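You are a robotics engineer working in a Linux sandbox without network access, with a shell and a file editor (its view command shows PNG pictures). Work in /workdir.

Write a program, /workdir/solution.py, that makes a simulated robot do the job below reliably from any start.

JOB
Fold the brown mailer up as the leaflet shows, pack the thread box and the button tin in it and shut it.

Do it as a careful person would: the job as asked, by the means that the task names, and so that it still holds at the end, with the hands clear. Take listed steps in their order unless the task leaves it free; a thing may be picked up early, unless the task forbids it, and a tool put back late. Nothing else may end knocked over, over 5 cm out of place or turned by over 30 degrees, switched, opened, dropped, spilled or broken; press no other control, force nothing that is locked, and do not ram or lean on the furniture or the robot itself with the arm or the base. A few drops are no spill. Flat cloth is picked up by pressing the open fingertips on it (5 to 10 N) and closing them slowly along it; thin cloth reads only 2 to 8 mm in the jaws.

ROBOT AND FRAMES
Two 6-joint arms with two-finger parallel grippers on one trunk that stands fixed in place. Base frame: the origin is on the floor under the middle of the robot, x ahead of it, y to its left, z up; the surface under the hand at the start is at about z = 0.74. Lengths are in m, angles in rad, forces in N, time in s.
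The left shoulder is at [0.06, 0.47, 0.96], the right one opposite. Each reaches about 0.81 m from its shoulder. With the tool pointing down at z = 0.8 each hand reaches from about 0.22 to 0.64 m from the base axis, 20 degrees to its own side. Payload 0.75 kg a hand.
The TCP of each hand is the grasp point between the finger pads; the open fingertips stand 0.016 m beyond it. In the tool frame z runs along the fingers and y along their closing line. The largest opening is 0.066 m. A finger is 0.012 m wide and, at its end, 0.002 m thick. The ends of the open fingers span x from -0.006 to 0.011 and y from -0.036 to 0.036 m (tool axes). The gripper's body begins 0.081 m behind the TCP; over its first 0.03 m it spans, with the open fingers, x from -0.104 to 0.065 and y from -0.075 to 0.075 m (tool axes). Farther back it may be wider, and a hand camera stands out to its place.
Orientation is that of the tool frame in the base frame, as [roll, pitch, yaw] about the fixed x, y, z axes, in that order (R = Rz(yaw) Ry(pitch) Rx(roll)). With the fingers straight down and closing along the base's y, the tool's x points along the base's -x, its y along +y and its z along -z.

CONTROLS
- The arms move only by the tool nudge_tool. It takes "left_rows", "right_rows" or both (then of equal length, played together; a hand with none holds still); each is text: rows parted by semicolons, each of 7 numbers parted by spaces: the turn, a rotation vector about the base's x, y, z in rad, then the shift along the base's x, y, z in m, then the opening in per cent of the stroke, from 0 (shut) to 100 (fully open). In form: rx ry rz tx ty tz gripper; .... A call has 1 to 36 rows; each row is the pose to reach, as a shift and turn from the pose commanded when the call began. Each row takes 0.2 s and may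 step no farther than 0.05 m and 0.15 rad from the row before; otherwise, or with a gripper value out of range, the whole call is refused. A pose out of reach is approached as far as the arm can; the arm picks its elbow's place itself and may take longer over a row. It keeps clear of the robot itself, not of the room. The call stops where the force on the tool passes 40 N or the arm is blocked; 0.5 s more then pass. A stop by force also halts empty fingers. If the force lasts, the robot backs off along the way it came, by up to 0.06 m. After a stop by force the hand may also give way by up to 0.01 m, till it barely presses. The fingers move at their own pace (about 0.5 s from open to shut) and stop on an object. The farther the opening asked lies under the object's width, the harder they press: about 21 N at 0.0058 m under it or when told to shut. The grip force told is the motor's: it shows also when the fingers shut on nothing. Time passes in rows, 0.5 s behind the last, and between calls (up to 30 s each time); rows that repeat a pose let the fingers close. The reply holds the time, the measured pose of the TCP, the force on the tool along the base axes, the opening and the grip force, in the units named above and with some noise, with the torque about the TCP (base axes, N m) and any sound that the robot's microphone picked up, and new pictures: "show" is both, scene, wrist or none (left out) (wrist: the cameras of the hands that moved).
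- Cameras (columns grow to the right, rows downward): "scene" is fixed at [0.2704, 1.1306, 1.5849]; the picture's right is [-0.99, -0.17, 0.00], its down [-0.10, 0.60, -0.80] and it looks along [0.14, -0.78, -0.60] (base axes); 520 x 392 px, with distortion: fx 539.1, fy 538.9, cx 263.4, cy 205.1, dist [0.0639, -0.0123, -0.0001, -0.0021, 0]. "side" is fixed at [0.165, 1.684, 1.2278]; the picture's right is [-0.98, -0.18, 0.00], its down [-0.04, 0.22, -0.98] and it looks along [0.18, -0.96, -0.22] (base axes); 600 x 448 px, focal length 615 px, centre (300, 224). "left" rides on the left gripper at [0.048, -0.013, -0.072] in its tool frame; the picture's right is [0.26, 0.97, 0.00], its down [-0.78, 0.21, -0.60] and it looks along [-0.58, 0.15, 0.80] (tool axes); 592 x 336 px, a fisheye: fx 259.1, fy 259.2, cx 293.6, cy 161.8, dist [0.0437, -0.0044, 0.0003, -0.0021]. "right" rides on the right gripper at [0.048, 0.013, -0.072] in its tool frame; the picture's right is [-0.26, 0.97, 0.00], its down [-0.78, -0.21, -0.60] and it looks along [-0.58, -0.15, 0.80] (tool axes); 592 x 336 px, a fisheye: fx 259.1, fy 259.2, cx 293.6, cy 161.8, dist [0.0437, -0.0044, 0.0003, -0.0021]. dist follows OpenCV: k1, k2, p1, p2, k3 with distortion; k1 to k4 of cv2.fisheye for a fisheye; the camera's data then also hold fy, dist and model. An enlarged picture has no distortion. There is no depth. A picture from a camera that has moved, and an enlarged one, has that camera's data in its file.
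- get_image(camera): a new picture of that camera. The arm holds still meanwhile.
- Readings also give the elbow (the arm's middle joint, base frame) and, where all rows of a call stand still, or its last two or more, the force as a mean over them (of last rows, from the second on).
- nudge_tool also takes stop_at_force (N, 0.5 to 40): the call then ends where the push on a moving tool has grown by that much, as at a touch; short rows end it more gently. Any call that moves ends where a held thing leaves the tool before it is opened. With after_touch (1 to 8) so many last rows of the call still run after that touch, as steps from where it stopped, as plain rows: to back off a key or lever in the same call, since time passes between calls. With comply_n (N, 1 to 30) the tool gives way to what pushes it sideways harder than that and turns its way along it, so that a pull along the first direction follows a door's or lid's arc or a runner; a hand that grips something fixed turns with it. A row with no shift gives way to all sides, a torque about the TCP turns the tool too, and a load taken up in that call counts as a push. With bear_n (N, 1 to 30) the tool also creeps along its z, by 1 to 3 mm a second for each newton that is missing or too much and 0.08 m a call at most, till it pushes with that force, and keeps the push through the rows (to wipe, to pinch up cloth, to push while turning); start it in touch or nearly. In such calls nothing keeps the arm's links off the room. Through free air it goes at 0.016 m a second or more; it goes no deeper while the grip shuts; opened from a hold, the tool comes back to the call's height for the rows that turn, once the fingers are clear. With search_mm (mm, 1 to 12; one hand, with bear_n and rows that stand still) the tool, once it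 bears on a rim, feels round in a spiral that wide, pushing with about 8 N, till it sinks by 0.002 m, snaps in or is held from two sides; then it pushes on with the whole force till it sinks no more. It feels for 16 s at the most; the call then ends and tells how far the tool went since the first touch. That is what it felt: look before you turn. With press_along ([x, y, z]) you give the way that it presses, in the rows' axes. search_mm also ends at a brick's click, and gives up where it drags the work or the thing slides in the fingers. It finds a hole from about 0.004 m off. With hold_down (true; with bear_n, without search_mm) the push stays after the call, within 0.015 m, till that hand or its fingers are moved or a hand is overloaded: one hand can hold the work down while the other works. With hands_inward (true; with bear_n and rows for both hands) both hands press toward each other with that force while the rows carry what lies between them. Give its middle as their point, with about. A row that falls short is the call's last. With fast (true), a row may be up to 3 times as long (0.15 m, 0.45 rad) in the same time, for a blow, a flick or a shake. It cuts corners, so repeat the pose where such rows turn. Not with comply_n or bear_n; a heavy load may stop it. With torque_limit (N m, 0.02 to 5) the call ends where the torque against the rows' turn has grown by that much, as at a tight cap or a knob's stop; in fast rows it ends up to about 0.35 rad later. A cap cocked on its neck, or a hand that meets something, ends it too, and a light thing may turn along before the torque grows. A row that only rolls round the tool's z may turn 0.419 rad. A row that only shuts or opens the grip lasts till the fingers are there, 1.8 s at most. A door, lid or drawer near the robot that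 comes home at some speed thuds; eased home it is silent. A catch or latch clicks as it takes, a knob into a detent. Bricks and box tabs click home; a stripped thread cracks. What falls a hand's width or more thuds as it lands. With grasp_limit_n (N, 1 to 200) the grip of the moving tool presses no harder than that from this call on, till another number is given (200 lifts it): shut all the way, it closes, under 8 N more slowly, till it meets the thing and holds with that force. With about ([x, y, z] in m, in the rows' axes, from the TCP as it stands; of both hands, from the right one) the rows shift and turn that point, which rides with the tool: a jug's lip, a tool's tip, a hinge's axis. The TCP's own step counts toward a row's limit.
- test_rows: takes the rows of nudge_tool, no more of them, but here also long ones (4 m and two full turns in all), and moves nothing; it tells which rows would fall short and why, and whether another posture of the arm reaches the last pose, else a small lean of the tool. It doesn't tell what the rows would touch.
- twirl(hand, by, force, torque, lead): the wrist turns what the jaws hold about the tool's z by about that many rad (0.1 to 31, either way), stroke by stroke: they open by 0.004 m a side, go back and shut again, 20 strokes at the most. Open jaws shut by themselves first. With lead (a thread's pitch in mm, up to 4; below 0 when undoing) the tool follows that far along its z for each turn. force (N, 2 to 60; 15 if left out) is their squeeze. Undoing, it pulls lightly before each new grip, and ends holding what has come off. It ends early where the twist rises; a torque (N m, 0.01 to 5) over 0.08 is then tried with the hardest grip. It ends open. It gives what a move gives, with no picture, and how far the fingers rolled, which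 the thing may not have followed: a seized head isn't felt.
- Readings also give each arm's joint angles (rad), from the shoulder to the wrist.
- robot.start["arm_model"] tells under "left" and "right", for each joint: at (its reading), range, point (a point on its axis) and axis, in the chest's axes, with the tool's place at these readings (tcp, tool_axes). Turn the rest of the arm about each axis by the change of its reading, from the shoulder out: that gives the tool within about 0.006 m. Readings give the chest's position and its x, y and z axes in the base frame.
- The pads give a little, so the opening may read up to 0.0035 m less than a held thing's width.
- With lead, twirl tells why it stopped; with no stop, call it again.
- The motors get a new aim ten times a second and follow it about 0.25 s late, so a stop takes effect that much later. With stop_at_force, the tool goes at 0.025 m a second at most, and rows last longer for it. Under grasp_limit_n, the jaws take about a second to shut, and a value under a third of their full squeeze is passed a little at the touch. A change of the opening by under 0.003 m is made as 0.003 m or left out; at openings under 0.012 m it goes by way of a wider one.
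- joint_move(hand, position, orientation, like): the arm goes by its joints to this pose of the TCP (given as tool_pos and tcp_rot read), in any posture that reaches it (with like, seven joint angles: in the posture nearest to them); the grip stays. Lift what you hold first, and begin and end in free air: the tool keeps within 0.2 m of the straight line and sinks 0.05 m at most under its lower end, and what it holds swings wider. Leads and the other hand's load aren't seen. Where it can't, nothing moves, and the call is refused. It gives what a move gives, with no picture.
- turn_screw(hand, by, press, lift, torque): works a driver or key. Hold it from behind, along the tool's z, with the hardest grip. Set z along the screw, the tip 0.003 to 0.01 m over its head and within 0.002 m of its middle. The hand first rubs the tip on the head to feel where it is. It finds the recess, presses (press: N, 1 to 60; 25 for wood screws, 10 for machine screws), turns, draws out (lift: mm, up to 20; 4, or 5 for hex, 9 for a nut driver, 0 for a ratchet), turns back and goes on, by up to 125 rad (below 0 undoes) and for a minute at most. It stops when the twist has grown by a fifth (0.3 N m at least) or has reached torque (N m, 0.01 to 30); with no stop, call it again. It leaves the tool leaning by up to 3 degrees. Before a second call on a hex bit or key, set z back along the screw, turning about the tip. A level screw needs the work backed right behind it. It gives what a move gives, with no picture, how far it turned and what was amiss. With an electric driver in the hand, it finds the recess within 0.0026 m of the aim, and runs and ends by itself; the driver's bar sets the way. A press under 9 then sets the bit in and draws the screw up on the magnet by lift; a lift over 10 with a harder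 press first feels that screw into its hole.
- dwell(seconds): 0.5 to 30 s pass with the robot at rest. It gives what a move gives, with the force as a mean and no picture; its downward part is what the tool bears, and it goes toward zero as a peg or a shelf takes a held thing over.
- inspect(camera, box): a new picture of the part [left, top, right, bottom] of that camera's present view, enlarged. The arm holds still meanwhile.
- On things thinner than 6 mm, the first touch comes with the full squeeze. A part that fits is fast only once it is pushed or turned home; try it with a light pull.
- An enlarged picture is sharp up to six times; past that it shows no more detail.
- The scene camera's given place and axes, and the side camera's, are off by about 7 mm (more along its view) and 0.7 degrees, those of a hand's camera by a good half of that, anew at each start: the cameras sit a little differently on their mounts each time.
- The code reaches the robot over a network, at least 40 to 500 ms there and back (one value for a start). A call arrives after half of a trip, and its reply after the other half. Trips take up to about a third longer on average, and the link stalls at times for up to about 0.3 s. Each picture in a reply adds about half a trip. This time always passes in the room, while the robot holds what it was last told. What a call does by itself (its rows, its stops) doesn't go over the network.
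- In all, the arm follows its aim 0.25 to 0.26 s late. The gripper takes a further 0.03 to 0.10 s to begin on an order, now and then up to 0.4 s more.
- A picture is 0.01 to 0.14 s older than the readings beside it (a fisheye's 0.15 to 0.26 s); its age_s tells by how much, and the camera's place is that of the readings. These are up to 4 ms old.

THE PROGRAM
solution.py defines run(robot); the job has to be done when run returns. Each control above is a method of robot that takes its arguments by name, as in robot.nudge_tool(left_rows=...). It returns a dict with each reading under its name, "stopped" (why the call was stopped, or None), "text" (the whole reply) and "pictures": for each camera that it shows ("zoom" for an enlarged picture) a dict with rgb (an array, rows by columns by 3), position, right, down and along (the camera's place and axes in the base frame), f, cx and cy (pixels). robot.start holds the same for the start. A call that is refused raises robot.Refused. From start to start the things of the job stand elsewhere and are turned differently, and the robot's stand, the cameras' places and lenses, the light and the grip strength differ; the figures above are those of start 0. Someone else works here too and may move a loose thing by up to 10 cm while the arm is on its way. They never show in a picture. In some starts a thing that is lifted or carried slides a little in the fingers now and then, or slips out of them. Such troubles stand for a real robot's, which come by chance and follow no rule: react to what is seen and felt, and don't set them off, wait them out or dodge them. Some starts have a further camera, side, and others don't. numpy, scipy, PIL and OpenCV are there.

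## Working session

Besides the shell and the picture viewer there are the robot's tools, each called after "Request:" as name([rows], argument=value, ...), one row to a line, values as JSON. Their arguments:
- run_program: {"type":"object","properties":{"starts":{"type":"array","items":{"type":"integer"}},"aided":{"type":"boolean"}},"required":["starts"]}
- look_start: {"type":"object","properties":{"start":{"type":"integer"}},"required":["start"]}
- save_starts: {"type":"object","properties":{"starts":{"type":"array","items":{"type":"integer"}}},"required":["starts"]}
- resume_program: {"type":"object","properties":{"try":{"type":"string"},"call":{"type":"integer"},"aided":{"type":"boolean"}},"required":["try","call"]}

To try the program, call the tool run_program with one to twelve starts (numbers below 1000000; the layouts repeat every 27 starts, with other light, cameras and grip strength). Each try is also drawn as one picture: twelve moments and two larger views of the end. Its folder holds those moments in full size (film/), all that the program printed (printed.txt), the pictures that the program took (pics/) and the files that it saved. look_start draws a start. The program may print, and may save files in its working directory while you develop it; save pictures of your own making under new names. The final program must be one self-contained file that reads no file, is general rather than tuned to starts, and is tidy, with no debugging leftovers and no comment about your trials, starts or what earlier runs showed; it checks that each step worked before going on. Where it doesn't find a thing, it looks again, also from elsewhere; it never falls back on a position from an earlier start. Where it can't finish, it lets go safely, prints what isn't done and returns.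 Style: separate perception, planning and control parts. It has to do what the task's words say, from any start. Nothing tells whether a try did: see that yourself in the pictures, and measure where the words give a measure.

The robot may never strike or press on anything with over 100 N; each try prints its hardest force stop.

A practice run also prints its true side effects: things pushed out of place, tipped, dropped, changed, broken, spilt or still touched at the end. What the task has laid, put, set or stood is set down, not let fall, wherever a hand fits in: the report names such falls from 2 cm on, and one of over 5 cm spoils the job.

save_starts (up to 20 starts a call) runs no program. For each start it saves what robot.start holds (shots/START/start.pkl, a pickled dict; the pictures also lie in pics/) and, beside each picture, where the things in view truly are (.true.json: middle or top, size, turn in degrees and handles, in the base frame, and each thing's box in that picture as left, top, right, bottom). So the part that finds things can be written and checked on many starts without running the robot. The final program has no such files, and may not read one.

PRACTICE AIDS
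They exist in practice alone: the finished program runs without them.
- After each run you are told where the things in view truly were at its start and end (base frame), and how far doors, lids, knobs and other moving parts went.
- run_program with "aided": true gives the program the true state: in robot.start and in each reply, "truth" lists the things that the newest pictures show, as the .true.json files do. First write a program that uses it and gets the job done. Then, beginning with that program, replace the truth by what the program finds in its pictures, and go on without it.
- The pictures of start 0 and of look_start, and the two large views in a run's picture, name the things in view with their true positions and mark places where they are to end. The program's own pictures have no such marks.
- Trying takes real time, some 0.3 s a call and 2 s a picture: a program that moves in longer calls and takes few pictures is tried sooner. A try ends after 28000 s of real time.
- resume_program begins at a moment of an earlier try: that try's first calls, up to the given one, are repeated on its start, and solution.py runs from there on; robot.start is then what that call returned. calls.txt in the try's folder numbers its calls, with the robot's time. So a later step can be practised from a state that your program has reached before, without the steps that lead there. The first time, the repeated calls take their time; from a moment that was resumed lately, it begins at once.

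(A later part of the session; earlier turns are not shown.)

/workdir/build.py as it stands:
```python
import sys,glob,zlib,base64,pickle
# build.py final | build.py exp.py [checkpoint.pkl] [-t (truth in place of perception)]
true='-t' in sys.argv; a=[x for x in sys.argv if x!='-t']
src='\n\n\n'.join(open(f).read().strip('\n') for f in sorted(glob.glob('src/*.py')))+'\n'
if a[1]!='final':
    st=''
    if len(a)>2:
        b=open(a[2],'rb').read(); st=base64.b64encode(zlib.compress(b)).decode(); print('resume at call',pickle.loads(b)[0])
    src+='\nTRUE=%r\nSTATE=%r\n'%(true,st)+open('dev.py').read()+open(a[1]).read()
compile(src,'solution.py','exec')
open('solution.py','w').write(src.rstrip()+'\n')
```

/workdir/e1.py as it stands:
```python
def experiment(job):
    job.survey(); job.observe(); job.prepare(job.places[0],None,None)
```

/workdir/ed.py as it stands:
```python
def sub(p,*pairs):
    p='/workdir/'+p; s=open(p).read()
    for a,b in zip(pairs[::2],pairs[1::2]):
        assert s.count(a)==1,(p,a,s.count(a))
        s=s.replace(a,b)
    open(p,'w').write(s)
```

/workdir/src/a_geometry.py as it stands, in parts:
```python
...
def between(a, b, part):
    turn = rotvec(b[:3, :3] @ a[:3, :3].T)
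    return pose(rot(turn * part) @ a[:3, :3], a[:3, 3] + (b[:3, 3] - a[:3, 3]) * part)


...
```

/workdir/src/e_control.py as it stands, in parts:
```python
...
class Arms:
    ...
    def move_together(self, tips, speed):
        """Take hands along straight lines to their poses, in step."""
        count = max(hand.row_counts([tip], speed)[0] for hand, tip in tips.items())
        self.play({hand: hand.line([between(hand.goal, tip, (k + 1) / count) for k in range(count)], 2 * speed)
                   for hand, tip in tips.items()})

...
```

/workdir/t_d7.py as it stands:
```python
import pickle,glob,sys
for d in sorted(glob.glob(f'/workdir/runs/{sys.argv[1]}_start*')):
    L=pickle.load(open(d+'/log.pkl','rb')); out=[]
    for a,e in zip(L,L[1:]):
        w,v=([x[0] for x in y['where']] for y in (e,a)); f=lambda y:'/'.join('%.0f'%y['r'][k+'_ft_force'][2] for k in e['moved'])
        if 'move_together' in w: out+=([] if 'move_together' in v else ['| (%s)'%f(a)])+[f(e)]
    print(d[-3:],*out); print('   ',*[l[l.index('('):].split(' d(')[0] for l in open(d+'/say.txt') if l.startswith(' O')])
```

```bash
cd /workdir && grep -n "def " src/f_skills.py | head -60; grep -n "def drag" -A75 src/f_skills.py
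```

```text
5:    def __init__(self, arms, mailer):
9:    def travel(self, hand, tip, width=None):
14:    def park(self, hand):
17:    def follow(self, hand, stops, **options):
23:    def touch_down(self, hand, hold, force):
33:    def pinch(self, hand, force, *way):
42:    def hold_flat(self, hand):
45:    def hold_floor(self, hand):
48:    def hold_front(self, hand):
53:    def hold_side(self, hand):
58:    def hold_ear(self, hand):
62:        def grasp(angle):  # the ear turned a little outward leaves room for the other hand
71:    def let_go(self, hand):
82:    def withdraw(self, hand):
93:    def drag(self, target):
116:    def slide(self, hand, target):
125:    def slip_under(self, hand, way, rise, tilt):
142:    def prise_front(self, hand):
148:        def tool(finger, u, z, turn):
151:        def height(finger):
183:    def fold_front(self, hand):
185:        def fingers(*way):
199:    def slip_under_lid(self, hand):
203:    def lift_back(self, hand):
205:        def finger(angle, v, lean, spin):
215:    def fold_back(self, hand):
217:        def fingers(*way):
241:    def nudge_back(self, hand):
251:    def lay_wing_back(self, hand):
263:    def fold_ear(self, hand, end):
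278:    def raise_side(self, hand):
282:        def fingers(*way):
292:    def push_side_over(self, hand):
300:    def catch_side(self, hand):
309:    def squeeze_side(self, hand):
316:    def loosen_side(self, hand, leave=False):
323:    def stroke_side(self, hand):
334:    def press_side(self, hand):
336:        def over(z):
349:    def pick_up(self, hand, good):
361:    def put_back(self, hand):
369:    def put_in(self, hand, good):
373:        def over(rise, u=0):
376:        def check_grip():
392:    def push_left(self, hand):
394:        def spot(v, z, roll):
404:    def fold_wing(self, hand):
411:        def fingers(*way):
435:    def fold_tuck(self, hand):
439:        def grasp(angle):
452:    def shut_lid(self, hand):
456:        def on_tuck(lid, tuck, width, rise=0):
459:        def on_both(lid, tuck):
470:    def press_lid(self, hand):
93:    def drag(self, target):
94-        """Slide the flat blank along the table under the fingertips; it takes both hands to turn it."""
95-        arms, mailer = self.arms, self.mailer
96-        holds = drag_holds(arms.hands.values(), mailer, target)
97-        for hand in arms.hands.values():
98-            if hand in holds:
99-                self.touch_down(hand, holds[hand], 9)
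100-            else:
101-                self.park(hand)
102-        ways = {hand: (hand.goal, target @ inverse(mailer.frame) @ hand.goal) for hand in holds}
103-        legs = 1
104-        for hand, (start, end) in ways.items():
105-            length = np.linalg.norm((end - start)[:3, 3])
106-            hand.push += 3 * (end - start)[:3, 3] / max(length, 0.02)
107-            legs = max(legs, int(length / 0.02) + 1)
108-        for leg in range(legs):
109-            for hand in ways:  # under a folded arm, a small error of height makes a large force: ease that off
110-                hand.push[2] = max(hand.push[2] + hand.force[2] - 16, -9)
111-            arms.move_together({hand: between(*way, (leg + 1) / legs) for hand, way in ways.items()}, 0.05)
112-        mailer.frame = target
113-        for hand in ways:
114-            self.let_go(hand)
115-
116-    def slide(self, hand, target):
117-        """Slide the mailer to a place by the wall that the hand pinches, and bear down on it there."""
118-        arms, mailer = self.arms, self.mailer
119-        hand.push = np.zeros(3)
120-        arms.move(hand, target @ inverse(mailer.frame) @ hand.goal, speed=0.05)
121-        arms.settle(hand, UP)
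122-        arms.press(hand, 10)
123-        mailer.frame = target
124-
125-    def slip_under(self, hand, way, rise, tilt):
126-        """The other hand lifts and tilts the mailer by its front wall while this one slips a finger under the card."""
127-        arms, holder = self.arms, self.arms.other(hand)
128-        self.travel(hand, way[0], 66)
129-        arms.move(hand, way[1])
130-        arms.settle(hand)
131-        held, trim, holder.push = holder.goal, holder.trim, np.zeros(3)
132-        roll = self.mailer.frame[:3, 0] * SIDES[hand.side] * np.radians(tilt)
133-        arms.move(holder, shifted(turn_about(held[:3, 3], roll) @ held, rise * MM * UP), speed=0.03)
134-        arms.settle(holder)
135-        arms.move(hand, *way[2:], speed=0.05)
136-        holder.trim = trim
137-        arms.move(holder, held, speed=0.03)
138-        arms.press(holder, 10)
139-
140-    # Front and back wall
141-
142-    def prise_front(self, hand):
143-        """Raise the flat front wall by its edge: one finger closes on the edge, the other bears
144-        on the floor behind the crease, and the hand turns about that one."""
145-        arms, mailer = self.arms, self.mailer
146-        near, far = -1, 1
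147-
148-        def tool(finger, u, z, turn):
149-            return mailer.tool((u, 24, z), (turn, 0), -90, finger * hand.width / 2 / MM)
150-
151-        def height(finger):
152-            return apply(inverse(mailer.frame) @ hand.tip, [0, finger * hand.width / 2, 0])[2] / MM
153-
154-        self.travel(hand, mailer.tool((-84, 24, 50), (-4, 0), -90), 66)
155-        arms.move(hand, tool(near, -117, 6.5, -4), speed=0.06)
156-        arms.settle(hand)
157-        arms.move(hand, tool(near, -117, -3, -4), speed=0.02)
158-        table = height(near)
159-        arms.move(hand, tool(near, -116, table + 0.5, -4), tool(near, -109.5, table + 0.5, -4), speed=0.015)
160-        arms.settle(hand, UP)
161-        lean, pivot = -2.4, table + 3
162-        for _ in range(4):
163-            hand.aim = hand.joints_for(tool(far, -43.5, pivot, lean))
164-            arms.press(hand, 11, far, 2 * mailer.frame[:3, 0])
165-            pivot = height(far)
166-            step = pivot - height(near)
167-            if 2.3 < step < 3.3:
168-                break
```

```bash
cd /workdir && sed -n 1,45p src/f_skills.py; sed -n 1,260p src/e_control.py
```

```text
# ---------------------------------------------------------------- control: the moves on the mailer
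# Points are in mm and attitudes in degrees, in the mailer's frame.

class Skills:
    def __init__(self, arms, mailer):
        self.arms, self.mailer = arms, mailer
        self.last_grasp, self.wing_scale, self.swept_ears = None, dict.fromkeys(SIDES, 1.0), set()

    def travel(self, hand, tip, width=None):
        if width is not None:
            hand.grip = 100 * width * MM / OPENING
        self.arms.travel(hand, tip, self.mailer)

    def park(self, hand):
        self.travel(hand, rest_pose(hand))

    def follow(self, hand, stops, **options):
        """Go through pairs of a pose and an opening in mm."""
        self.arms.move(hand, *(tip for tip, _ in stops), widths=[width * MM for _, width in stops], **options)

    # Holding the mailer

    def touch_down(self, hand, hold, force):
        """Bear on the flat card with the shut fingers; `hold` is a spot, a lean and a spin."""
        high, over, down = way_down(self.mailer, hold)
        self.travel(hand, high, 0)
        self.arms.move(hand, over)
        self.arms.settle(hand)
        self.arms.move(hand, down, speed=0.02)
        self.arms.press(hand, force / 2)
        self.arms.press(hand, force)

    def pinch(self, hand, force, *way):
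        """Come down over a wall and take it by its faces."""
        self.travel(hand, drawn_back(way[0], 0.045), 32)
        self.arms.settle(hand)
        self.arms.move(hand, *way, speed=0.06)
        self.arms.set_grip(hand, 0, grasp_limit_n=force)
        if hand.width < 0.6 * MM:
            raise Failure("the fingers shut on nothing")

    def hold_flat(self, hand):
        self.touch_down(hand, flat_hold(hand, self.mailer), 13)

    def hold_floor(self, hand):
# ---------------------------------------------------------------- control: the arms

FRICTION = np.array([3, 13, 11, 6, 8, 8]) * 1e-3  # how far each joint trails its command, rad
STIFFNESS = np.array([45, 265, 227, 10.4, 37, 10.4])  # N m a radian
MOST_TRIM = np.array([0.08, 0.03, 0.03, 0.2, 0.08, 0.08])  # as much as some 10 N at the fingertips need
ROW_TIME = 0.2
NO_LOAD = np.zeros((0, 3))


def step_length(a, b):
    """The step between two poses, as a part of the longest that a row may take."""
    return max(np.linalg.norm((b - a)[:3, 3]) / 0.048, np.linalg.norm(rotvec(b[:3, :3] @ a[:3, :3].T)) / 0.145)


def short_steps(commands, steps):
    """The steps (for each hand a pose and a grip), with the too long ones split."""
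    out = []
    for step in steps:
        parts = int(max(step_length(commands[hand], step[hand][0]) for hand in step)) + 1
        out += [{hand: (between(commands[hand], goal, (i + 1) / parts), grip) for hand, (goal, grip) in step.items()}
                for i in range(parts)]
        commands = {hand: goal for hand, (goal, _) in step.items()}
    return out


class Hand:
    """One arm. Poses given to it are true poses of the point between the fingertips."""

    def __init__(self, side, start):
        self.side = side
        self.kinematics = Kinematics(start, side)
        self.offsets, self.trim, self.heading = np.zeros(6), np.zeros(6), np.zeros(6)
        self.push, self.pushing_finger = np.zeros(3), 0
        self.load = NO_LOAD  # points of what the hand carries
        self.read(start)
        self.aim, self.grip, self.anchored = self.joints.copy(), 100.0, False
        self.told_mount = inverse(self.kinematics.forward(self.joints)) @ Picture(start["pictures"][side]).told
        self.mount = self.seen_mount = self.told_mount
        self.mount_weight = np.diag(1 / MOUNT_SPREAD)
        self.command = self.kinematics.forward(self.joints + self.sag(self.joints))

    def read(self, reply):
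        self.joints = np.array(reply[f"{self.side}_joint angles"])[Kinematics.JOINTS]
        self.width, self.force = reply[f"{self.side}_gripper_width"], np.array(reply[f"{self.side}_ft_force"])
        if self.width < 0.03:  # narrower than any good
            self.load = NO_LOAD

    def tip_at(self, joints):
        return self.kinematics.forward(joints + self.offsets) @ pose(position=TIP)

    def joints_for(self, tip):
        joints = self.kinematics.solve(tip @ pose(position=-TIP))
        return None if joints is None else joints - self.offsets

    def joints_near(self, tip):
        """Joint angles for a pose; at the end of the arm's reach or by the platform, for that pose leaned a little."""
        def room(pose_):
            return min(self.margin(pose_), 10 * platform_distance(hand_points(pose_, self.grip * OPENING / 100)) - 0.04)

        leaned = tip
        for lean in np.radians([2, 4, 6, 8]):
            if room(leaned) > 0.04:
                break
            axes = [rot(UP * way) @ [lean, 0, 0] for way in np.radians(range(0, 360, 30))]
            leaned = max((turn_about(tip[:3, 3], axis) @ tip for axis in axes), key=room)
        return self.joints_for(leaned)

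    def margin(self, tip):
        return self.kinematics.margin(self.joints_for(tip))

    @property
    def tip(self):
        return self.tip_at(self.joints)

    @property
    def goal(self):
        return self.tip_at(self.aim)

    @property
    def camera(self):
        return self.kinematics.forward(self.joints + self.offsets) @ self.mount

    def parts(self):
        """Points of the convex parts of hand and forearm, as they stand."""
        elbow, _, wrist = self.kinematics.chain(self.joints)[1][2:5]
        forearm = np.linspace(elbow, wrist, 6)[:, None] + 0.04 * np.vstack([np.eye(3), -np.eye(3)])
        return hand_parts(self.tip, self.width) + [forearm.reshape(-1, 3)]

    def sag(self, joints):
        """What to add to the joints' command against their sagging under the arm's weight."""
        upper, fore = np.sin(joints[1] + self.kinematics.crook), np.sin(joints[1] + joints[2])
        return -np.array([0, 0.012 * upper + 0.009 * fore, 0.007 * fore, 0, 0, 0])

    def strain(self, joints):
        """What to add to the joints' command so that the pushing finger exerts its push."""
        lever = self.kinematics.forward(joints)[:3, :3] @ (TIP + [0, self.pushing_finger * self.width / 2, 0])
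        return self.kinematics.jacobian(joints).T @ np.r_[self.push, np.cross(lever, self.push)] / STIFFNESS

    def command_for(self, joints):
        """Take `joints` as the next aim; the pose to command for it, leading each joint by its friction."""
        slack = 0.03 if np.linalg.norm(self.push) > 3 else 0.003  # a loaded joint is slow to change its friction's sign
        self.heading = np.clip(self.heading + (joints - self.aim) / slack, -1, 1)
        self.aim = joints
        lead = self.sag(joints) + self.strain(joints) + self.trim + FRICTION * self.heading
        return self.kinematics.forward(joints + lead)

    def rows(self, steps):
        """The text of one call's rows, from pairs of a pose to command and a grip."""
        begin, self.command = self.command, steps[-1][0]
        rows = [(*rotvec(c[:3, :3] @ begin[:3, :3].T), *(c - begin)[:3, 3], grip) for c, grip in steps]
        return ";".join(" ".join(f"{x:.6f}" for x in row) for row in rows)

    def halted(self):
        """A stop has made the measured pose the commanded one."""
        self.aim, self.command = self.joints.copy(), self.kinematics.forward(self.joints)
        self.trim, self.push = np.zeros(6), np.zeros(3)

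    def correct(self, bearing, gain=0.8):
        """Trim the command by what the hand misses of its aim, except along the direction it bears on."""
        level = self.joints_for(shifted(self.goal, bearing * (bearing @ (self.tip - self.goal)[:3, 3])))
        miss = (self.aim if level is None else level) - self.joints
        overshot = (miss * self.heading < 0) & (np.abs(miss) > 0.002)
        self.heading = np.where(overshot, -np.sign(self.heading), self.heading)
        self.trim = np.clip(self.trim + gain * miss * np.where(overshot, 0.5, 1), -MOST_TRIM, MOST_TRIM)

    def row_counts(self, tips, speed):
        counts = []
        for a, b in zip([self.goal, *tips], tips):
            turn = np.linalg.norm(rotvec(b[:3, :3] @ a[:3, :3].T))
            way = max(np.linalg.norm((b - a)[:3, 3]), turn * 0.1)
            counts.append(max(1, int(np.ceil(max(way / (speed * ROW_TIME), turn / 0.1) - 0.01))))
        return counts

    def line(self, tips, speed=0.1):
        """Joint angles, row by row, along straight lines through the poses."""
        rows = [self.joints_near(between(a, b, (k + 1) / count))
                for a, b, count in zip([self.goal, *tips], tips, self.row_counts(tips, speed)) for k in range(count)]
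        if min(self.kinematics.margin(joints) for joints in rows) < 0:
            raise Failure(f"the {self.side} hand cannot reach {np.round(tips[-1][:3, 3], 3)}")
        return rows

    def swing(self, postures):
        """Joint angles, row by row, on the joints' direct ways through the postures."""
        rows = []
        for a, b in zip([self.aim] + postures, postures):
            rates = [self.kinematics.jacobian(joints) @ (b - a) for joints in np.linspace(a, b, 5)]
            count = int(max(max(np.linalg.norm(r[:3]) / 0.033, np.linalg.norm(r[3:]) / 0.11) for r in rates)) + 1
            rows += list(np.linspace(a, b, count + 1)[1:])
        return rows


class Arms:
    """Both arms and the cameras."""

    def __init__(self, robot):
        self.robot = robot
        self.hands = {side: Hand(side, robot.start) for side in SIDES}
        self.left, self.right = self.hands["left"], self.hands["right"]
        self.reply, self.clicks = None, 0

    def call(self, control, **arguments):
        """Use one of the robot's moving controls and take in its readings."""
        try:
            self.reply = getattr(self.robot, control)(**arguments)
        except self.robot.Refused as refusal:
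            raise Stopped(f"a move was refused: {refusal}") from refusal
        self.clicks += "click" in (self.reply.get("heard") or "")
        for hand in self.hands.values():
            hand.read(self.reply)

    def anchor(self, hand, command=None):
        """Make the commanded pose known by giving it outright; where that is refused, the measured one has to do."""
        command = hand.command_for(hand.aim) if command is None else command
        hand.command, hand.anchored = hand.kinematics.forward(hand.joints), False
        with suppress(Stopped):
            self.call("joint_move", hand=hand.side, position=command[:3, 3].tolist(),
                      orientation=Rotation.from_matrix(command[:3, :3]).as_euler("xyz").tolist(),
                      like=np.insert(hand.joints, 2, 0.0).tolist())
            hand.anchored = not self.reply["stopped"]
            hand.command = command if hand.anchored else hand.kinematics.forward(hand.joints)

    def give_up(self, reason):
        """A stop has reset both hands' commands."""
        for hand in self.hands.values():
            hand.halted()
            self.anchor(hand)
        raise Stopped(reason)

    def play(self, paths, grips=None, **options):
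        """Run rows of joint angles; `paths` maps hands to their rows, `grips` gives a grip for each row."""
        steps = []
        for k in range(max(len(path) for path in paths.values())):
            for hand in paths if grips is not None else ():
                hand.grip = grips[k]
            steps.append({hand: (hand.command_for(path[min(k, len(path) - 1)]), hand.grip)
                          for hand, path in paths.items()})
        while steps:
            steps = short_steps({hand: hand.command for hand in steps[0]}, steps)
            rows = {f"{hand.side}_rows": hand.rows([step[hand] for step in steps[:36]]) for hand in steps[0]}
            self.call("nudge_tool", **rows, **options)
            stopped, done = self.reply["stopped"] or "", 36
            if "left the tool" in stopped:
                done = int(stopped.split("row ")[1].split()[0])
                steps = self.take_up(steps, done)
            elif stopped or "out of reach" in self.reply["text"]:
                self.give_up(stopped or "a hand could not follow its way")
            else:
                steps = steps[done:]

    def take_up(self, steps, done):
        """Card that slides between the fingers stops a call and resets both hands' commands: restore
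        them, and give the steps that remain."""
        idle = {hand: (hand.command, hand.grip) for hand in self.hands.values() if hand not in steps[0]}
        for hand in idle:
            self.anchor(hand, hand.kinematics.forward(hand.joints))
        for hand, (command, _) in steps[done - 1].items():
            self.anchor(hand, command)
        return [{**step, **idle} for step in steps[done:] or steps[-1:]]

    def move(self, hand, *tips, speed=0.1, widths=None, **options):
        """Go along straight lines through the poses, with the fingers `widths` apart at them."""
        grips = None
        if widths is not None:
            ends = np.cumsum([0, *hand.row_counts(tips, speed)])
            at_ends = [hand.grip, *(100 * np.array(widths) / OPENING)]
            grips = np.interp(np.arange(ends[-1]) + 1, ends, at_ends).clip(0, 100)
        self.play({hand: hand.line(tips, speed)}, grips, **options)

    def move_together(self, tips, speed):
        """Take hands along straight lines to their poses, in step."""
        count = max(hand.row_counts([tip], speed)[0] for hand, tip in tips.items())
        self.play({hand: hand.line([between(hand.goal, tip, (k + 1) / count) for k in range(count)], 2 * speed)
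                   for hand, tip in tips.items()})

    def other(self, hand):
        return self.right if hand is self.left else self.left

    def travel(self, hand, tip, mailer):
        """Go to a pose through free air."""
        hand.trim, hand.push = np.zeros(6), np.zeros(3)
        self.play({hand: hand.swing(plan_travel(hand, tip, mailer, self.other(hand)))})
        if not hand.anchored or np.linalg.norm((hand.tip - hand.goal)[:3, 3]) > 0.014:
            self.anchor(hand)

    def set_grip(self, hand, width, **options):
        hand.grip = float(np.clip(100 * width / OPENING, 0, 100))
        self.play({hand: [hand.aim] * 3}, **options)

    def settle(self, hand, bearing=np.zeros(3)):
        """Trim the command until the hand is where it is aimed, except along the direction it bears on."""
        for _ in range(2):
            miss = (hand.tip - hand.goal)[:3, 3]
            if np.linalg.norm(miss - bearing * (bearing @ miss)) < 2 * MM:
                break
            hand.correct(bearing)
            self.play({hand: [hand.aim]})

    def press(self, hand, force, finger=0, aside=0):
        """Bear down where the hand stands with about that force, and push with the vector `aside`."""
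        hand.push, hand.pushing_finger = aside - UP * force, finger
```

```bash
cd /workdir && grep -n "def drag_holds" -A40 src/d_planning.py; grep -n "def prepare" -A45 src/g_job.py; python3 t_d7.py 108; python3 t_d7.py 107
```

```text
126:def drag_holds(hands, mailer, target):
127-    """For each hand that can, where it bears on its own side of the flat blank all the way to the target."""
128-    def spare_ease(hand, hold):
129-        return min(ease(hand, way_down(end, hold)) for end in (mailer, Mailer(target))) - 0.1
130-
131-    spots = {"left": [(25, 120), (25, 60), (25, 0)], "right": [(25, -130), (25, -185), (-25, -185)]}
132-    holds = {}
133-    for hand in hands:
134-        side = SIDES[hand.side]
135-        options = [(spot, (ahead, aside * side), -89 * side)
136-                   for spot in spots[hand.side] for ahead in (0, 12, -12, -24) for aside in (10, 25, 41)]
137-        with suppress(Failure):
138-            holds[hand] = easiest(options, partial(spare_ease, hand), 0.05)
139-    if not holds:
140-        raise Failure("the mailer lies out of reach")
141-    return holds
142-
143-
144-def grasps_of(good):
145-    """Grasps across a good, first those that lean as the hand must lean in the mailer."""
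146-    return [good.frame @ pose(rot(UP * np.radians(turn)) @ attitude((-lean, 0), 180), 7 * MM * UP)
147-            for lean in (17, 9, 0) for turn in range(0, 360, 30 if good.round else 180)]
148-
149-
150-def grasp_ease(hand, mailer, grasp):
151-    """How safely a hand can come down to a grasp, past the mailer."""
152-    way = [shifted(grasp, rise * UP) for rise in (0.08, 0.04, 0)]
153-    return min(ease(hand, way), 15 * (min(mailer.distance(hand_points(tip, OPENING)).min() for tip in way) - 0.01))
154-
155-
156-def choose_grasp(hand, good, mailer):
157-    return easiest(grasps_of(good), partial(grasp_ease, hand, mailer), 0.25)
158-
159-
160-def corner_spots(lid, tuck, radius=30):
161-    """Spots in mm on the outer faces of tuck flap and lid, near their crease, when they stand at those angles."""
162-    frames = panel_frames({"back": 90, "lid": lid, "tuck": tuck})
163-    return [apply(frames[name], np.array([210.2 + beyond, 15, -1.5]) * MM) / MM
164-            for name, beyond in (("tuck", radius), ("lid", -radius))]
165-
166-
156:    def prepare(self, place, holder, kind, exactly=False):
157-        """Have the mailer lie at a place, held by that hand in that way."""
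158-        if exactly and not lies_at(self.mailer, place, 0.008, 3):
159-            self.bring(place, holder or self.arms.left)
160-        for _ in range(6):
161-            held = (self.holder, self.hold_kind) == (holder, kind)
162-            if not lies_at(self.mailer, place, 0.02, 8) or (kind == "front" and not held):
163-                self.bring(place, holder or self.arms.left)
164-            elif holder is None:
165-                return self.free_hands()
166-            elif not held:
167-                self.hold(holder, kind)
168-            else:
169-                return
170-        raise Failure("the mailer does not stay in its place")
171-
172-    def withdraw(self):
173-        """Draw both hands back, the one that holds the mailer last."""
174-        hands, self.holder = sorted(self.arms.hands.values(), key=lambda hand: hand is self.holder), None
175-        for hand in hands:
176-            self.skills.withdraw(hand)
177-
178-    def recover(self, changed):
179-        """After a try that went wrong, draw both hands back and see how things stand."""
180-        self.withdraw()
181-        for _ in range(2):  # the mailer may still move between the first looks
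182-            with suppress(Failure):
183-                return self.observe(*changed, "front", "back")
184-        self.observe(*changed, *CREASES)
185-
186-    # Steps
187-
188-    def lift_back(self):
189-        self.skills.slip_under_lid(self.arms.left)
190-        self.take_hold(self.arms.right, "floor")
191-        self.skills.lift_back(self.arms.left)
192-
193-    def raise_side(self, hand):
194-        if self.mailer.angles[f"{hand.side} wing"] > 3.5 and "back" in self.mailer.fixed:
195-            self.skills.lay_wing_back(hand)
196-        self.skills.raise_side(hand)
197-
198-    def roll_side(self, hand):
199-        """Roll a side in till its tab clicks. It can only do so while the back wall stands upright."""
200-        arms, skills, other = self.arms, self.skills, self.arms.other(hand)
201-        if self.mailer.angles["back"] < 86:
266 | (31) 2 22 15 10 20 13 | (24/11) 16/21 15/9 15/18 14/14 16/19
    (249 171 y-13) (328 213 y-16) (372 221 y-6)
550 | (9/12) 22/16 11/19 17/17 10/15 14/15 14/15
    (297 214 y18) (371 213 y3)
901 | (20/11) 1/1  
    (298 211 y18)
266 | (10) 2 | (10) 2 | (14) 15 | (12/12) 4/18
    (249 171 y-13) (251 169 y-13) (291 213 y-23) (335 232 y-20) (369 219 y-6)
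550 | (15/11) 6/17
    (297 213 y18) (360 212 y5)
901 | (10/13) 2/16 | (12/12) 7/12
    (296 212 y18) (333 201 y18) (367 211 y5)
```

```bash
cd /workdir && cat ed.py | head -20 && python3 - <<'E'
from ed import sub
sub('src/f_skills.py', '''        for leg in range(legs):
            for hand in ways:  # under a folded arm, a small error of height makes a large force: ease that off
                hand.push[2] = max(hand.push[2] + hand.force[2] - 16, -9)
            arms.move_together({hand: between(*way, (leg + 1) / legs) for hand, way in ways.items()}, 0.05)
''', '''        for leg in range(legs + 1):  # under a folded arm the force leaps as the joints set off: begin lightly
            for hand in ways:
                hand.push[2] = max(hand.push[2] + hand.force[2] - (11 if leg < 2 else 16), -9)
            arms.move_together({hand: between(*way, leg / legs) for hand, way in ways.items()}, 0.05 if leg > 1 else 0.025)
''')
E
python3 build.py e1.py && sed -n 100,116p src/f_skills.py
```

```text
def sub(p,*pairs):
    p='/workdir/'+p; s=open(p).read()
    for a,b in zip(pairs[::2],pairs[1::2]):
        assert s.count(a)==1,(p,a,s.count(a))
        s=s.replace(a,b)
    open(p,'w').write(s)
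            else:
                self.park(hand)
        ways = {hand: (hand.goal, target @ inverse(mailer.frame) @ hand.goal) for hand in holds}
        legs = 1
        for hand, (start, end) in ways.items():
            length = np.linalg.norm((end - start)[:3, 3])
            hand.push += 3 * (end - start)[:3, 3] / max(length, 0.02)
            legs = max(legs, int(length / 0.02) + 1)
        for leg in range(legs + 1):  # under a folded arm the force leaps as the joints set off: begin lightly
            for hand in ways:
                hand.push[2] = max(hand.push[2] + hand.force[2] - (11 if leg < 2 else 16), -9)
            arms.move_together({hand: between(*way, leg / legs) for hand, way in ways.items()}, 0.05 if leg > 1 else 0.025)
        mailer.frame = target
        for hand in ways:
            self.let_go(hand)

    def slide(self, hand, target):
```

Request:
run_program(starts=[901,550,266], aided=true)

```text
start 901: the program ran to its end; ended at 233 s after 145 calls; force stops 0; side effects: none; picture: runs/109_start901/film.png
truly, at the start (base frame, m): brown mailer middle [0.298, 0.212, 0.741], turned -72.0 degrees; thread box middle [0.484, -0.131, 0.753], turned -102.0 degrees; brown mailer inside top [0.301, 0.214, 0.743], turned -72.0 degrees; button tin middle [0.4, -0.12, 0.752], turned -88.0 degrees; goods tray middle [0.445, -0.126, 0.746], turned -98.0 degrees; brown mailer lid middle [0.45, 0.263, 0.741], turned to -0.0 degrees (shut 90.0, open 0.0); brown mailer left lid wing middle [0.419, 0.356, 0.741], turned to 0.0 degrees (shut 90.0, open 0.0); brown mailer right inner wall middle [0.355, 0.039, 0.741], turned to -0.0 degrees (shut 90.0, open 0.0); brown mailer tuck flap middle [0.522, 0.287, 0.741], turned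 to -0.0 degrees (shut 90.0, open 0.0); brown mailer back wall middle [0.375, 0.238, 0.741], turned to -0.0 degrees (shut 90.0, open 0.0); brown mailer left back ear middle [0.339, 0.339, 0.741], turned to 0.0 degrees (shut 90.0, open 0.0); brown mailer right wall top middle [0.345, 0.069, 0.741], turned to -0.0 degrees (shut 90.0, open 0.0); brown mailer right lid wing middle [0.481, 0.17, 0.741], turned to 0.0 degrees (shut 90.0, open 0.0); brown mailer right outer wall middle [0.335, 0.1, 0.741], turned to -0.0 degrees (shut 90.0, open 0.0); brown mailer right front ear middle [0.256, 0.085, 0.741], turned to -0.0 degrees (shut 90.0, open 0.0); brown mailer left outer wall middle [0.261, 0.324, 0.741], turned to -0.0 degrees (shut 90.0, open 0.0)
truly, at the end (base frame, m): brown mailer middle [0.464, 0.232, 0.742], turned -48.0 degrees; thread box middle [0.484, -0.131, 0.753], turned -102.0 degrees; brown mailer inside top [0.467, 0.235, 0.743], turned -48.0 degrees; button tin middle [0.4, -0.12, 0.752], turned -88.0 degrees; brown mailer left wall top middle [0.363, 0.344, 0.742], turned to 1.0 degrees (shut 90.0, open 0.0); brown mailer left outer wall middle [0.385, 0.32, 0.742], turned to 0.0 degrees (shut 90.0, open 0.0); brown mailer left inner wall middle [0.342, 0.368, 0.743], turned to 1.0 degrees (shut 90.0, open 0.0); brown mailer left back ear middle [0.451, 0.365, 0.742], turned to 0.2 degrees (shut 90.0, open 0.0); brown mailer right front ear middle [0.477, 0.099, 0.742], turned to 1.2 degrees (shut 90.0, open 0.0); brown mailer front wall middle [0.404, 0.178, 0.742], turned to 0.8 degrees (shut 90.0, open 0.0); brown mailer left front ear middle [0.333, 0.259, 0.742], turned to 1.2 degrees (shut 90.0, open 0.0); brown mailer left lid wing middle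 [0.518, 0.413, 0.742], turned to 1.1 degrees (shut 90.0, open 0.0); brown mailer back wall middle [0.525, 0.287, 0.741], turned to -0.0 degrees (shut 90.0, open 0.0); brown mailer right outer wall middle [0.543, 0.145, 0.742], turned to 0.0 degrees (shut 90.0, open 0.0); brown mailer right wall top middle [0.565, 0.12, 0.742], turned to 0.7 degrees (shut 90.0, open 0.0); brown mailer right inner wall middle [0.587, 0.096, 0.742], turned to 0.8 degrees (shut 90.0, open 0.0)
truly, parts that move: brown mailer lid turns from 90 (shut) to 0 (open) degrees: -0 at the start, -0 to 0.2 on the way, 0 at the end; brown mailer left lid wing turns from 90 (shut) to 0 (open) degrees: 0 at the start, 0 to 1.1 on the way, 1.1 at the end; brown mailer right inner wall turns from 90 (shut) to 0 (open) degrees: -0 at the start, -0 to 3.5 on the way, 0.8 at the end; brown mailer tuck flap turns from 90 (shut) to 0 (open) degrees: -0 at the start, -0 to 0.3 on the way, 0.2 at the end; brown mailer back wall turns from 90 (shut) to 0 (open) degrees: -0 at the start, -0 to 3.1 on the way, -0 at the end; brown mailer left back ear turns from 90 (shut) to 0 (open) degrees: 0 at the start, -11.9 to 0.2 on the way, 0.2 at the end; brown mailer right wall top turns from 90 (shut) to 0 (open) degrees: -0 at the start, -0 to 11.1 on the way, 0.7 at the end; brown mailer right lid wing turns from 90 (shut) to 0 (open) degrees: 0 at the start, 0 to 0 on the way, 0 at the end
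step 0 FAILURE Failure the mailer does not stay in its place experiment:2299 prepare:1979

start 550: the program ran to its end; ended at 138 s after 91 calls; force stops 0; side effects: none; picture: runs/109_start550/film.png
truly, at the start (base frame, m): brown mailer middle [0.298, 0.212, 0.741], turned -72.0 degrees; thread box middle [0.484, -0.131, 0.753], turned -102.0 degrees; brown mailer inside top [0.301, 0.214, 0.743], turned -72.0 degrees; button tin middle [0.4, -0.12, 0.752], turned -88.0 degrees; goods tray middle [0.445, -0.126, 0.746], turned -98.0 degrees; brown mailer right inner wall middle [0.355, 0.039, 0.741], turned to -0.0 degrees (shut 90.0, open 0.0); brown mailer right wall top middle [0.345, 0.069, 0.741], turned to -0.0 degrees (shut 90.0, open 0.0); brown mailer right outer wall middle [0.335, 0.1, 0.741], turned to -0.0 degrees (shut 90.0, open 0.0); brown mailer right front ear middle [0.256, 0.085, 0.741], turned to -0.0 degrees (shut 90.0, open 0.0); brown mailer back wall middle [0.375, 0.238, 0.741], turned to -0.0 degrees (shut 90.0, open 0.0); brown mailer right back ear middle [0.407, 0.135, 0.741], turned to 0.0 degrees (shut 90.0, open 0.0); brown mailer lid middle [0.45, 0.263, 0.741], turned to -0.0 degrees (shut 90.0, open 0.0); brown mailer left back ear middle [0.339, 0.339, 0.741], turned to 0.0 degrees (shut 90.0, open 0.0); brown mailer front wall middle [0.221, 0.187, 0.741], turned to 0.0 degrees (shut 90.0, open 0.0); brown mailer right lid wing middle [0.481, 0.17, 0.741], turned to 0.0 degrees (shut 90.0, open 0.0); brown mailer left outer wall middle [0.261, 0.324, 0.741], turned to -0.0 degrees (shut 90.0, open 0.0)
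truly, at the end (base frame, m): brown mailer middle [0.371, 0.212, 0.742], turned -87.0 degrees; thread box middle [0.484, -0.131, 0.753], turned -102.0 degrees; brown mailer inside top [0.375, 0.212, 0.743], turned -87.0 degrees; button tin middle [0.4, -0.12, 0.752], turned -88.0 degrees; brown mailer right wall top middle [0.378, 0.061, 0.742], turned to 0.3 degrees (shut 90.0, open 0.0); brown mailer right outer wall middle [0.377, 0.094, 0.742], turned to 0.0 degrees (shut 90.0, open 0.0); brown mailer right inner wall middle [0.38, 0.029, 0.742], turned to -0.0 degrees (shut 90.0, open 0.0); brown mailer left wall top middle [0.364, 0.363, 0.742], turned to 0.4 degrees (shut 90.0, open 0.0); brown mailer left outer wall middle [0.366, 0.33, 0.742], turned to -0.0 degrees (shut 90.0, open 0.0); brown mailer right back ear middle [0.456, 0.108, 0.742], turned to 0.0 degrees (shut 90.0, open 0.0); brown mailer left inner wall middle [0.363, 0.394, 0.742], turned to -0.0 degrees (shut 90.0, open 0.0); brown mailer left back ear middle [0.446, 0.323, 0.742], turned to 0.0 degrees (shut 90.0, open 0.0); brown mailer right front ear middle [0.297, 0.101, 0.742], turned to 0.0 degrees (shut 90.0, open 0.0); brown mailer left front ear middle [0.287, 0.316, 0.742], turned to 0.0 degrees (shut 90.0, open 0.0); brown mailer left lid wing middle [0.527, 0.317, 0.742], turned to 0.0 degrees (shut 90.0, open 0.0); brown mailer right lid wing middle [0.536, 0.121, 0.742], turned to 0.0 degrees (shut 90.0, open 0.0)
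truly, parts that move: brown mailer right inner wall turns from 90 (shut) to 0 (open) degrees: -0 at the start, -0 to -0 on the way, -0 at the end; brown mailer right wall top turns from 90 (shut) to 0 (open) degrees: -0 at the start, -0 to 0.3 on the way, 0.3 at the end; brown mailer right outer wall turns from 90 (shut) to 0 (open) degrees: -0 at the start, -0 to -0 on the way, 0 at the end; brown mailer right front ear turns from 90 (shut) to 0 (open) degrees: -0 at the start, -0 to -0 on the way, 0 at the end; brown mailer back wall turns from 90 (shut) to 0 (open) degrees: -0 at the start, -0 to -0 on the way, -0 at the end; brown mailer right back ear turns from 90 (shut) to 0 (open) degrees: 0 at the start, 0 to 0 on the way, 0 at the end; brown mailer lid turns from 90 (shut) to 0 (open) degrees: -0 at the start, -0 to -0 on the way, 0 at the end; brown mailer left back ear turns from 90 (shut) to 0 (open) degrees: 0 at the start, 0 to 0 on the way, 0 at the end
step 0 DONE

start 266: the program ran to its end; ended at 131 s after 84 calls; force stops 0; side effects: none; picture: runs/109_start266/film.png
truly, at the start (base frame, m): brown mailer middle [0.25, 0.172, 0.741], turned -102.0 degrees; thread box middle [0.335, -0.087, 0.753], turned 9.0 degrees; brown mailer inside top [0.254, 0.171, 0.743], turned -102.0 degrees; button tin middle [0.354, -0.17, 0.752], turned 23.0 degrees; goods tray middle [0.344, -0.126, 0.746], turned 13.0 degrees; brown mailer left back ear middle [0.351, 0.26, 0.741], turned to 0.0 degrees (shut 90.0, open 0.0); brown mailer back wall middle [0.33, 0.155, 0.741], turned to -0.0 degrees (shut 90.0, open 0.0); brown mailer left lid wing middle [0.428, 0.235, 0.741], turned to 0.0 degrees (shut 90.0, open 0.0); brown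 mailer lid middle [0.407, 0.138, 0.741], turned to -0.0 degrees (shut 90.0, open 0.0); brown mailer right lid wing middle [0.387, 0.042, 0.741], turned to 0.0 degrees (shut 90.0, open 0.0); brown mailer right back ear middle [0.306, 0.05, 0.741], turned to 0.0 degrees (shut 90.0, open 0.0); brown mailer right inner wall middle [0.212, -0.007, 0.741], turned to -0.0 degrees (shut 90.0, open 0.0); brown mailer left outer wall middle [0.275, 0.287, 0.741], turned to -0.0 degrees (shut 90.0, open 0.0); brown mailer right wall top middle [0.219, 0.024, 0.741], turned to -0.0 degrees (shut 90.0, open 0.0); brown mailer left wall top middle [0.282, 0.319, 0.741], turned to -0.0 degrees (shut 90.0, open 0.0); brown mailer tuck flap middle [0.481, 0.123, 0.741], turned to -0.0 degrees (shut 90.0, open 0.0)
truly, at the end (base frame, m): brown mailer middle [0.373, 0.222, 0.742], turned -93.0 degrees; thread box middle [0.335, -0.087, 0.753], turned 9.0 degrees; brown mailer inside top [0.377, 0.222, 0.743], turned -93.0 degrees; button tin middle [0.354, -0.17, 0.752], turned 23.0 degrees; brown mailer right wall top middle [0.366, 0.071, 0.742], turned to 0.3 degrees (shut 90.0, open 0.0); brown mailer right outer wall middle [0.367, 0.104, 0.741], turned to -0.0 degrees (shut 90.0, open 0.0); brown mailer right inner wall middle [0.364, 0.039, 0.742], turned to 0.0 degrees (shut 90.0, open 0.0); brown mailer left wall top middle [0.38, 0.373, 0.742], turned to 0.5 degrees (shut 90.0, open 0.0); brown mailer left outer wall middle [0.378, 0.34, 0.741], turned to -0.0 degrees (shut 90.0, open 0.0); brown mailer right back ear middle [0.447, 0.111, 0.742], turned to 0.0 degrees (shut 90.0, open 0.0); brown mailer left inner wall middle [0.381, 0.404, 0.742], turned to -0.0 degrees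 (shut 90.0, open 0.0); brown mailer left back ear middle [0.457, 0.325, 0.742], turned to 0.0 degrees (shut 90.0, open 0.0); brown mailer left front ear middle [0.298, 0.333, 0.742], turned to 0.0 degrees (shut 90.0, open 0.0); brown mailer right front ear middle [0.288, 0.118, 0.742], turned to 0.0 degrees (shut 90.0, open 0.0); brown mailer right lid wing middle [0.529, 0.116, 0.742], turned to 0.0 degrees (shut 90.0, open 0.0); brown mailer back wall middle [0.454, 0.218, 0.742], turned to -0.0 degrees (shut 90.0, open 0.0)
truly, parts that move: brown mailer left back ear turns from 90 (shut) to 0 (open) degrees: 0 at the start, 0 to 0 on the way, 0 at the end; brown mailer back wall turns from 90 (shut) to 0 (open) degrees: -0 at the start, -0 to -0 on the way, -0 at the end; brown mailer left lid wing turns from 90 (shut) to 0 (open) degrees: 0 at the start, 0 to 0 on the way, 0 at the end; brown mailer lid turns from 90 (shut) to 0 (open) degrees: -0 at the start, -0 to -0 on the way, 0 at the end; brown mailer right lid wing turns from 90 (shut) to 0 (open) degrees: 0 at the start, 0 to 0 on the way, 0 at the end; brown mailer right back ear turns from 90 (shut) to 0 (open) degrees: 0 at the start, 0 to 0 on the way, 0 at the end; brown mailer right inner wall turns from 90 (shut) to 0 (open) degrees: -0 at the start, -0 to -0 on the way, 0 at the end; brown mailer left outer wall turns from 90 (shut) to 0 (open) degrees: -0 at the start, -0.1 to -0 on the way, -0 at the end
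step 0 DONE
```

```bash
cd /workdir && cp solution_104.py solution.py; python3 t_d7.py 109; cat runs/109_start901/say.txt | cut -c1-200 | head -40; grep -n "def bring" -A28 src/g_job.py
```

```text
266 | (26) 15 3 14 18 14 17 16 | (14/12) 12/14 19/12 12/16 14/17 14/16
    (249 171 y-13) (327 208 y-12) (371 219 y-3)
550 | (19/13) 9/17 10/10 28/16 2/16 21/15 8/18 17/15 12/17 | (16/15) 13/12 5/11 14/12
    (297 213 y18) (357 210 y7) (370 213 y3)
901 | (28/11) 4/15 3/16 21/14 8/17 19/15 10/16 9/16 | (14) 11 6 10 10 10 | (10) 12 16 | (13) 12 15 | (13) 13 8 | (11) 12 13
    (298 212 y18) (409 230 y52) (462 231 y43) (466 230 y43) (465 231 y42) (466 230 y42) (466 231 y42)
 O[39] q0.99 (298 212 y18) d(-0 0 0)  
  > drag [39]
 O[66] q0.99 (409 230 y52) d(1 0 -0)  
  > drag [66]
 O[84] q0.99 (462 231 y43) d(1 -1 -0)  
  > drag [84]
 O[100] q1.00 (466 230 y43) d(2 -1 -0)  
  > drag [100]
 O[115] q0.99 (465 231 y42) d(1 -0 0)  
  > drag [115]
 O[130] q0.99 (466 230 y42) d(0 -1 0)  
  > drag [130]
 O[145] q0.99 (466 231 y42) d(2 -1 0)  
FAILURE Failure the mailer does not stay in its place experiment:2299 prepare:1979
146:    def bring(self, place, hand):
147-        """Move the mailer to a place, with this hand if it can."""
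148-        if self.mailer.angles["front"] < 60:
149-            self.free_hands()
150-            self.skills.drag(place)
151-            self.observe()
152-        else:
153-            hands = [hand for hand in (hand, self.arms.other(hand)) if not len(hand.load)]
154-            self.hold(*choose_slide(hands, self.mailer, place), place)
155-
156-    def prepare(self, place, holder, kind, exactly=False):
157-        """Have the mailer lie at a place, held by that hand in that way."""
158-        if exactly and not lies_at(self.mailer, place, 0.008, 3):
159-            self.bring(place, holder or self.arms.left)
160-        for _ in range(6):
161-            held = (self.holder, self.hold_kind) == (holder, kind)
162-            if not lies_at(self.mailer, place, 0.02, 8) or (kind == "front" and not held):
163-                self.bring(place, holder or self.arms.left)
164-            elif holder is None:
165-                return self.free_hands()
166-            elif not held:
167-                self.hold(holder, kind)
168-            else:
169-                return
170-        raise Failure("the mailer does not stay in its place")
171-
172-    def withdraw(self):
173-        """Draw both hands back, the one that holds the mailer last."""
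174-        hands, self.holder = sorted(self.arms.hands.values(), key=lambda hand: hand is self.holder), None
```

```bash
cd /workdir && cp src_bak18/* src/ && sed -n 1,145p src/g_job.py; ls shots | head -5
```

```text
# ---------------------------------------------------------------- the job

# `changed` names the creases and goods to look at after `act`, `place` numbers one of the
# work places, and `needs` holds the earlier steps that are checked again before another try.
Step = namedtuple("Step", "purpose act changed done place holder hold_kind needs", defaults=(None, None, None, ()))


def linked(*steps):
    """The steps, with the last one depending on the others."""
    return [*steps[:-1], steps[-1]._replace(needs=steps[:-1])]


class Job:
    """Decides what to do next from what it sees, and checks each step."""

    def __init__(self, robot):
        self.arms = Arms(robot)
        self.mailer = Mailer(None)
        self.skills = Skills(self.arms, self.mailer)
        self.goods = [Good("thread box", (80, 46, 18), "red", False), Good("button tin", (53, 53, 17), "blue", True)]
        self.places, self.table_edge = None, None
        self.holder, self.hold_kind = None, None

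    # Looking

    def survey(self):
        """Find the blank, and calibrate arms and cameras on it."""
        arms, mailer = self.arms, self.mailer
        for side, hand in arms.hands.items():
            found = find_mount(Picture(arms.robot.start["pictures"][side]), hand.mount)
            if found is not None:
                hand.seen_mount, hand.mount_weight = found
            hand.mount = hand.seen_mount
            arms.anchor(hand)
        arms.play({hand: hand.swing([hand.joints_for(rest_pose(hand))]) for hand in arms.hands.values()})
        for _ in range(3):
            before = arms.look_over_scene()
            pictures = [before] + [arms.look(hand) for hand in arms.hands.values()]
            mailer.frame = search_blank(pictures, (0.35, 0.1), 0.25, np.radians(np.arange(-60, 61, 4)))
            views = {hand: self.view_blank(hand) for hand in arms.hands.values()}
            if min(map(len, views.values())) >= 3 and not blank_has_moved(before, arms.look_over_scene(), mailer):
                mailer.frame = calibrate(views, mailer.frame)
                self.table_edge = find_table_edge([arms.look(hand) for hand in arms.hands.values()])
                self.places = work_places(self.table_edge, mailer.frame[2, 3])
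                return
        raise Failure("the flat mailer is not to be seen")

    def view_blank(self, hand):
        """A hand's views of the blank from several postures."""
        views, frame = [], self.mailer.frame
        for tip in survey_poses(hand, frame):
            with suppress(Failure):
                self.skills.travel(hand, tip)
            picture = self.arms.look(hand)
            yaws = rotvec(frame[:3, :3])[2] + np.radians(np.arange(-9, 10, 3))
            fit = fit_blank(picture, search_blank([picture], frame[:2, 3], 0.05, yaws))
            if fit is not None:
                views.append((hand.joints.copy(), *fit))
        self.skills.park(hand)
        return views

    def observe(self, *changed):
        """Measure the mailer's place, and the named creases and goods, with the free hands' cameras.
        While in doubt, look again from elsewhere."""
        if all(hand is self.holder or len(hand.load) for hand in self.arms.hands.values()):
            self.release()
        hands = [hand for hand in self.arms.hands.values() if hand is not self.holder and not len(hand.load)]
        pictures = []
        for enough, *tips in zip((GOOD_FIT, GOOD_FIT, LEAST_FIT), *(watch_poses(hand, self.mailer) for hand in hands)):
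            for hand, tip in zip(hands, tips):
                self.skills.travel(hand, tip, 66)
            pictures += [self.arms.look(hand).cut_off(self.table_edge) for hand in hands]
            if self.measure(pictures, changed, enough):
                break
        else:
            raise Failure("the mailer is not to be made out")
        for good in self.goods:
            if good.name in changed:
                self.note(good, pictures)

    def measure(self, pictures, changed, enough):
        locked_sides = sum(f"{side} outer" in self.mailer.fixed for side in SIDES)
        seen, fit = track(pictures, self.mailer, changed, self.arms.clicks > locked_sides)
        if fit > enough:
            self.mailer.frame, self.mailer.angles, self.mailer.fixed = seen.frame, seen.angles, seen.fixed
        return fit > enough

    def note(self, good, pictures):
        """Note where the pictures show a good; returns the share of its outline that they show."""
        frame, share = max((locate(picture, good, self.table_edge) for picture in pictures), key=lambda fit: fit[1])
        good.frame = frame if share > 0.3 else None
        return share

    def sees(self, good):
        return self.note(good, [self.arms.look(self.arms.right)]) > 0.6

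    def find(self, good):
        """Look for a good where it was last seen or where the scene camera shows it, then all over the table."""
        guesses = good.frame, locate(self.arms.look_over_scene(), good, self.table_edge)[0]
        for spot in [frame[:3, 3] for frame in guesses if frame is not None] + search_spots(self.mailer):
            for _ in range(2):
                self.skills.travel(self.arms.right, look_down_pose(self.arms.right, spot), 66)
                if self.sees(good) or self.is_packed(good):
                    return
                if good.frame is None:
                    break
                spot = good.frame[:3, 3]
        raise Failure(f"the {good.name} is not to be found")

    def place_in_mailer(self, good):
        return np.full(3, np.inf) if good.frame is None else apply(inverse(self.mailer.frame), good.frame[:3, 3]) / MM

    def is_packed(self, good):
        return (np.abs(self.place_in_mailer(good)[:2]) < (36, 66)).all()

    # Holding and placing the mailer

    def release(self):
        if self.holder is not None:
            hand, self.holder = self.holder, None
            self.skills.let_go(hand)

    def take_hold(self, hand, kind):
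        self.release()
        getattr(self.skills, f"hold_{kind}")(hand)
        self.holder, self.hold_kind = hand, kind

    def hold(self, hand, kind, place=None):
        """Take hold of the mailer, slide it to the place if one is given, and check it."""
        if (self.holder, self.hold_kind) != (hand, kind):
            self.free_hands()
            self.take_hold(hand, kind)
        if place is not None:
            self.skills.slide(hand, place)
        expected = self.mailer.frame
        self.observe()
        if not lies_at(self.mailer, expected, 0.014, 8):
            self.free_hands()

    def free_hands(self):
        if self.holder is not None:
            self.release()
            self.observe()

0
1
10
11
12
```

```bash
cd /workdir && sed -n '/def plan(self/,$p' src/g_job.py | tail -75; grep -n "def lies_at" -A8 src/d_planning.py; grep -n "def easiest" -A16 src/d_planning.py; grep -n "def way_down" -A8 src/d_planning.py
```

```text
179:def lies_at(mailer, place, distance, degrees):
180-    offset = inverse(place) @ mailer.frame
181-    return np.linalg.norm(offset[:2, 3]) < distance and abs(rotvec(offset[:3, :3])[2]) < np.radians(degrees)
182-
183-
184-def behind_back_wall(angle, radius, v, gap):
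185-    """A point in mm behind the back wall or the lid, when these stand at that angle."""
186-    sine, cosine = np.sin(np.radians(angle)), np.cos(np.radians(angle))
187-    return 51.5 + radius * cosine + gap * sine, v, radius * sine - gap * cosine
34:def easiest(options, rate, enough=0.15):
35-    """The first option that rates well enough, else the best."""
36-    best = (0.0, None)
37-    for option in options:
38-        rating = rate(option)
39-        if rating >= enough:
40-            return option
41-        best = max(best, (rating, option), key=lambda pair: pair[0])
42-    if best[1] is None:
43-        raise Failure("a place is out of the hand's reach")
44-    return best[1]
45-
46-
47-def arm_solid(hand, joints):
48-    """Points of a hand and its forearm, and their radii."""
49-    tip, axes = hand.tip_at(joints), hand.kinematics.chain(joints)[1]
50-    points = np.vstack([hand_points(tip, hand.grip * OPENING / 100), apply(tip, hand.load)])
114:def way_down(mailer, hold):
115-    """Poses that bring the fingertips down on the flat card at a spot, with a lean and a spin."""
116-    over = mailer.tool((*hold[0], 12), *hold[1:])
117-    return [shifted(drawn_back(over, 0.04), 0.03 * UP), over, shifted(over, -9 * MM * UP)]
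118-
119-
120-def flat_hold(hand, mailer):
121-    """Where the right hand bears on the flat right side, out of the way of the walls."""
122-    holds = [((-15, -129), (lean, -41), 89) for lean in (0, -8, -16, -24)]
```

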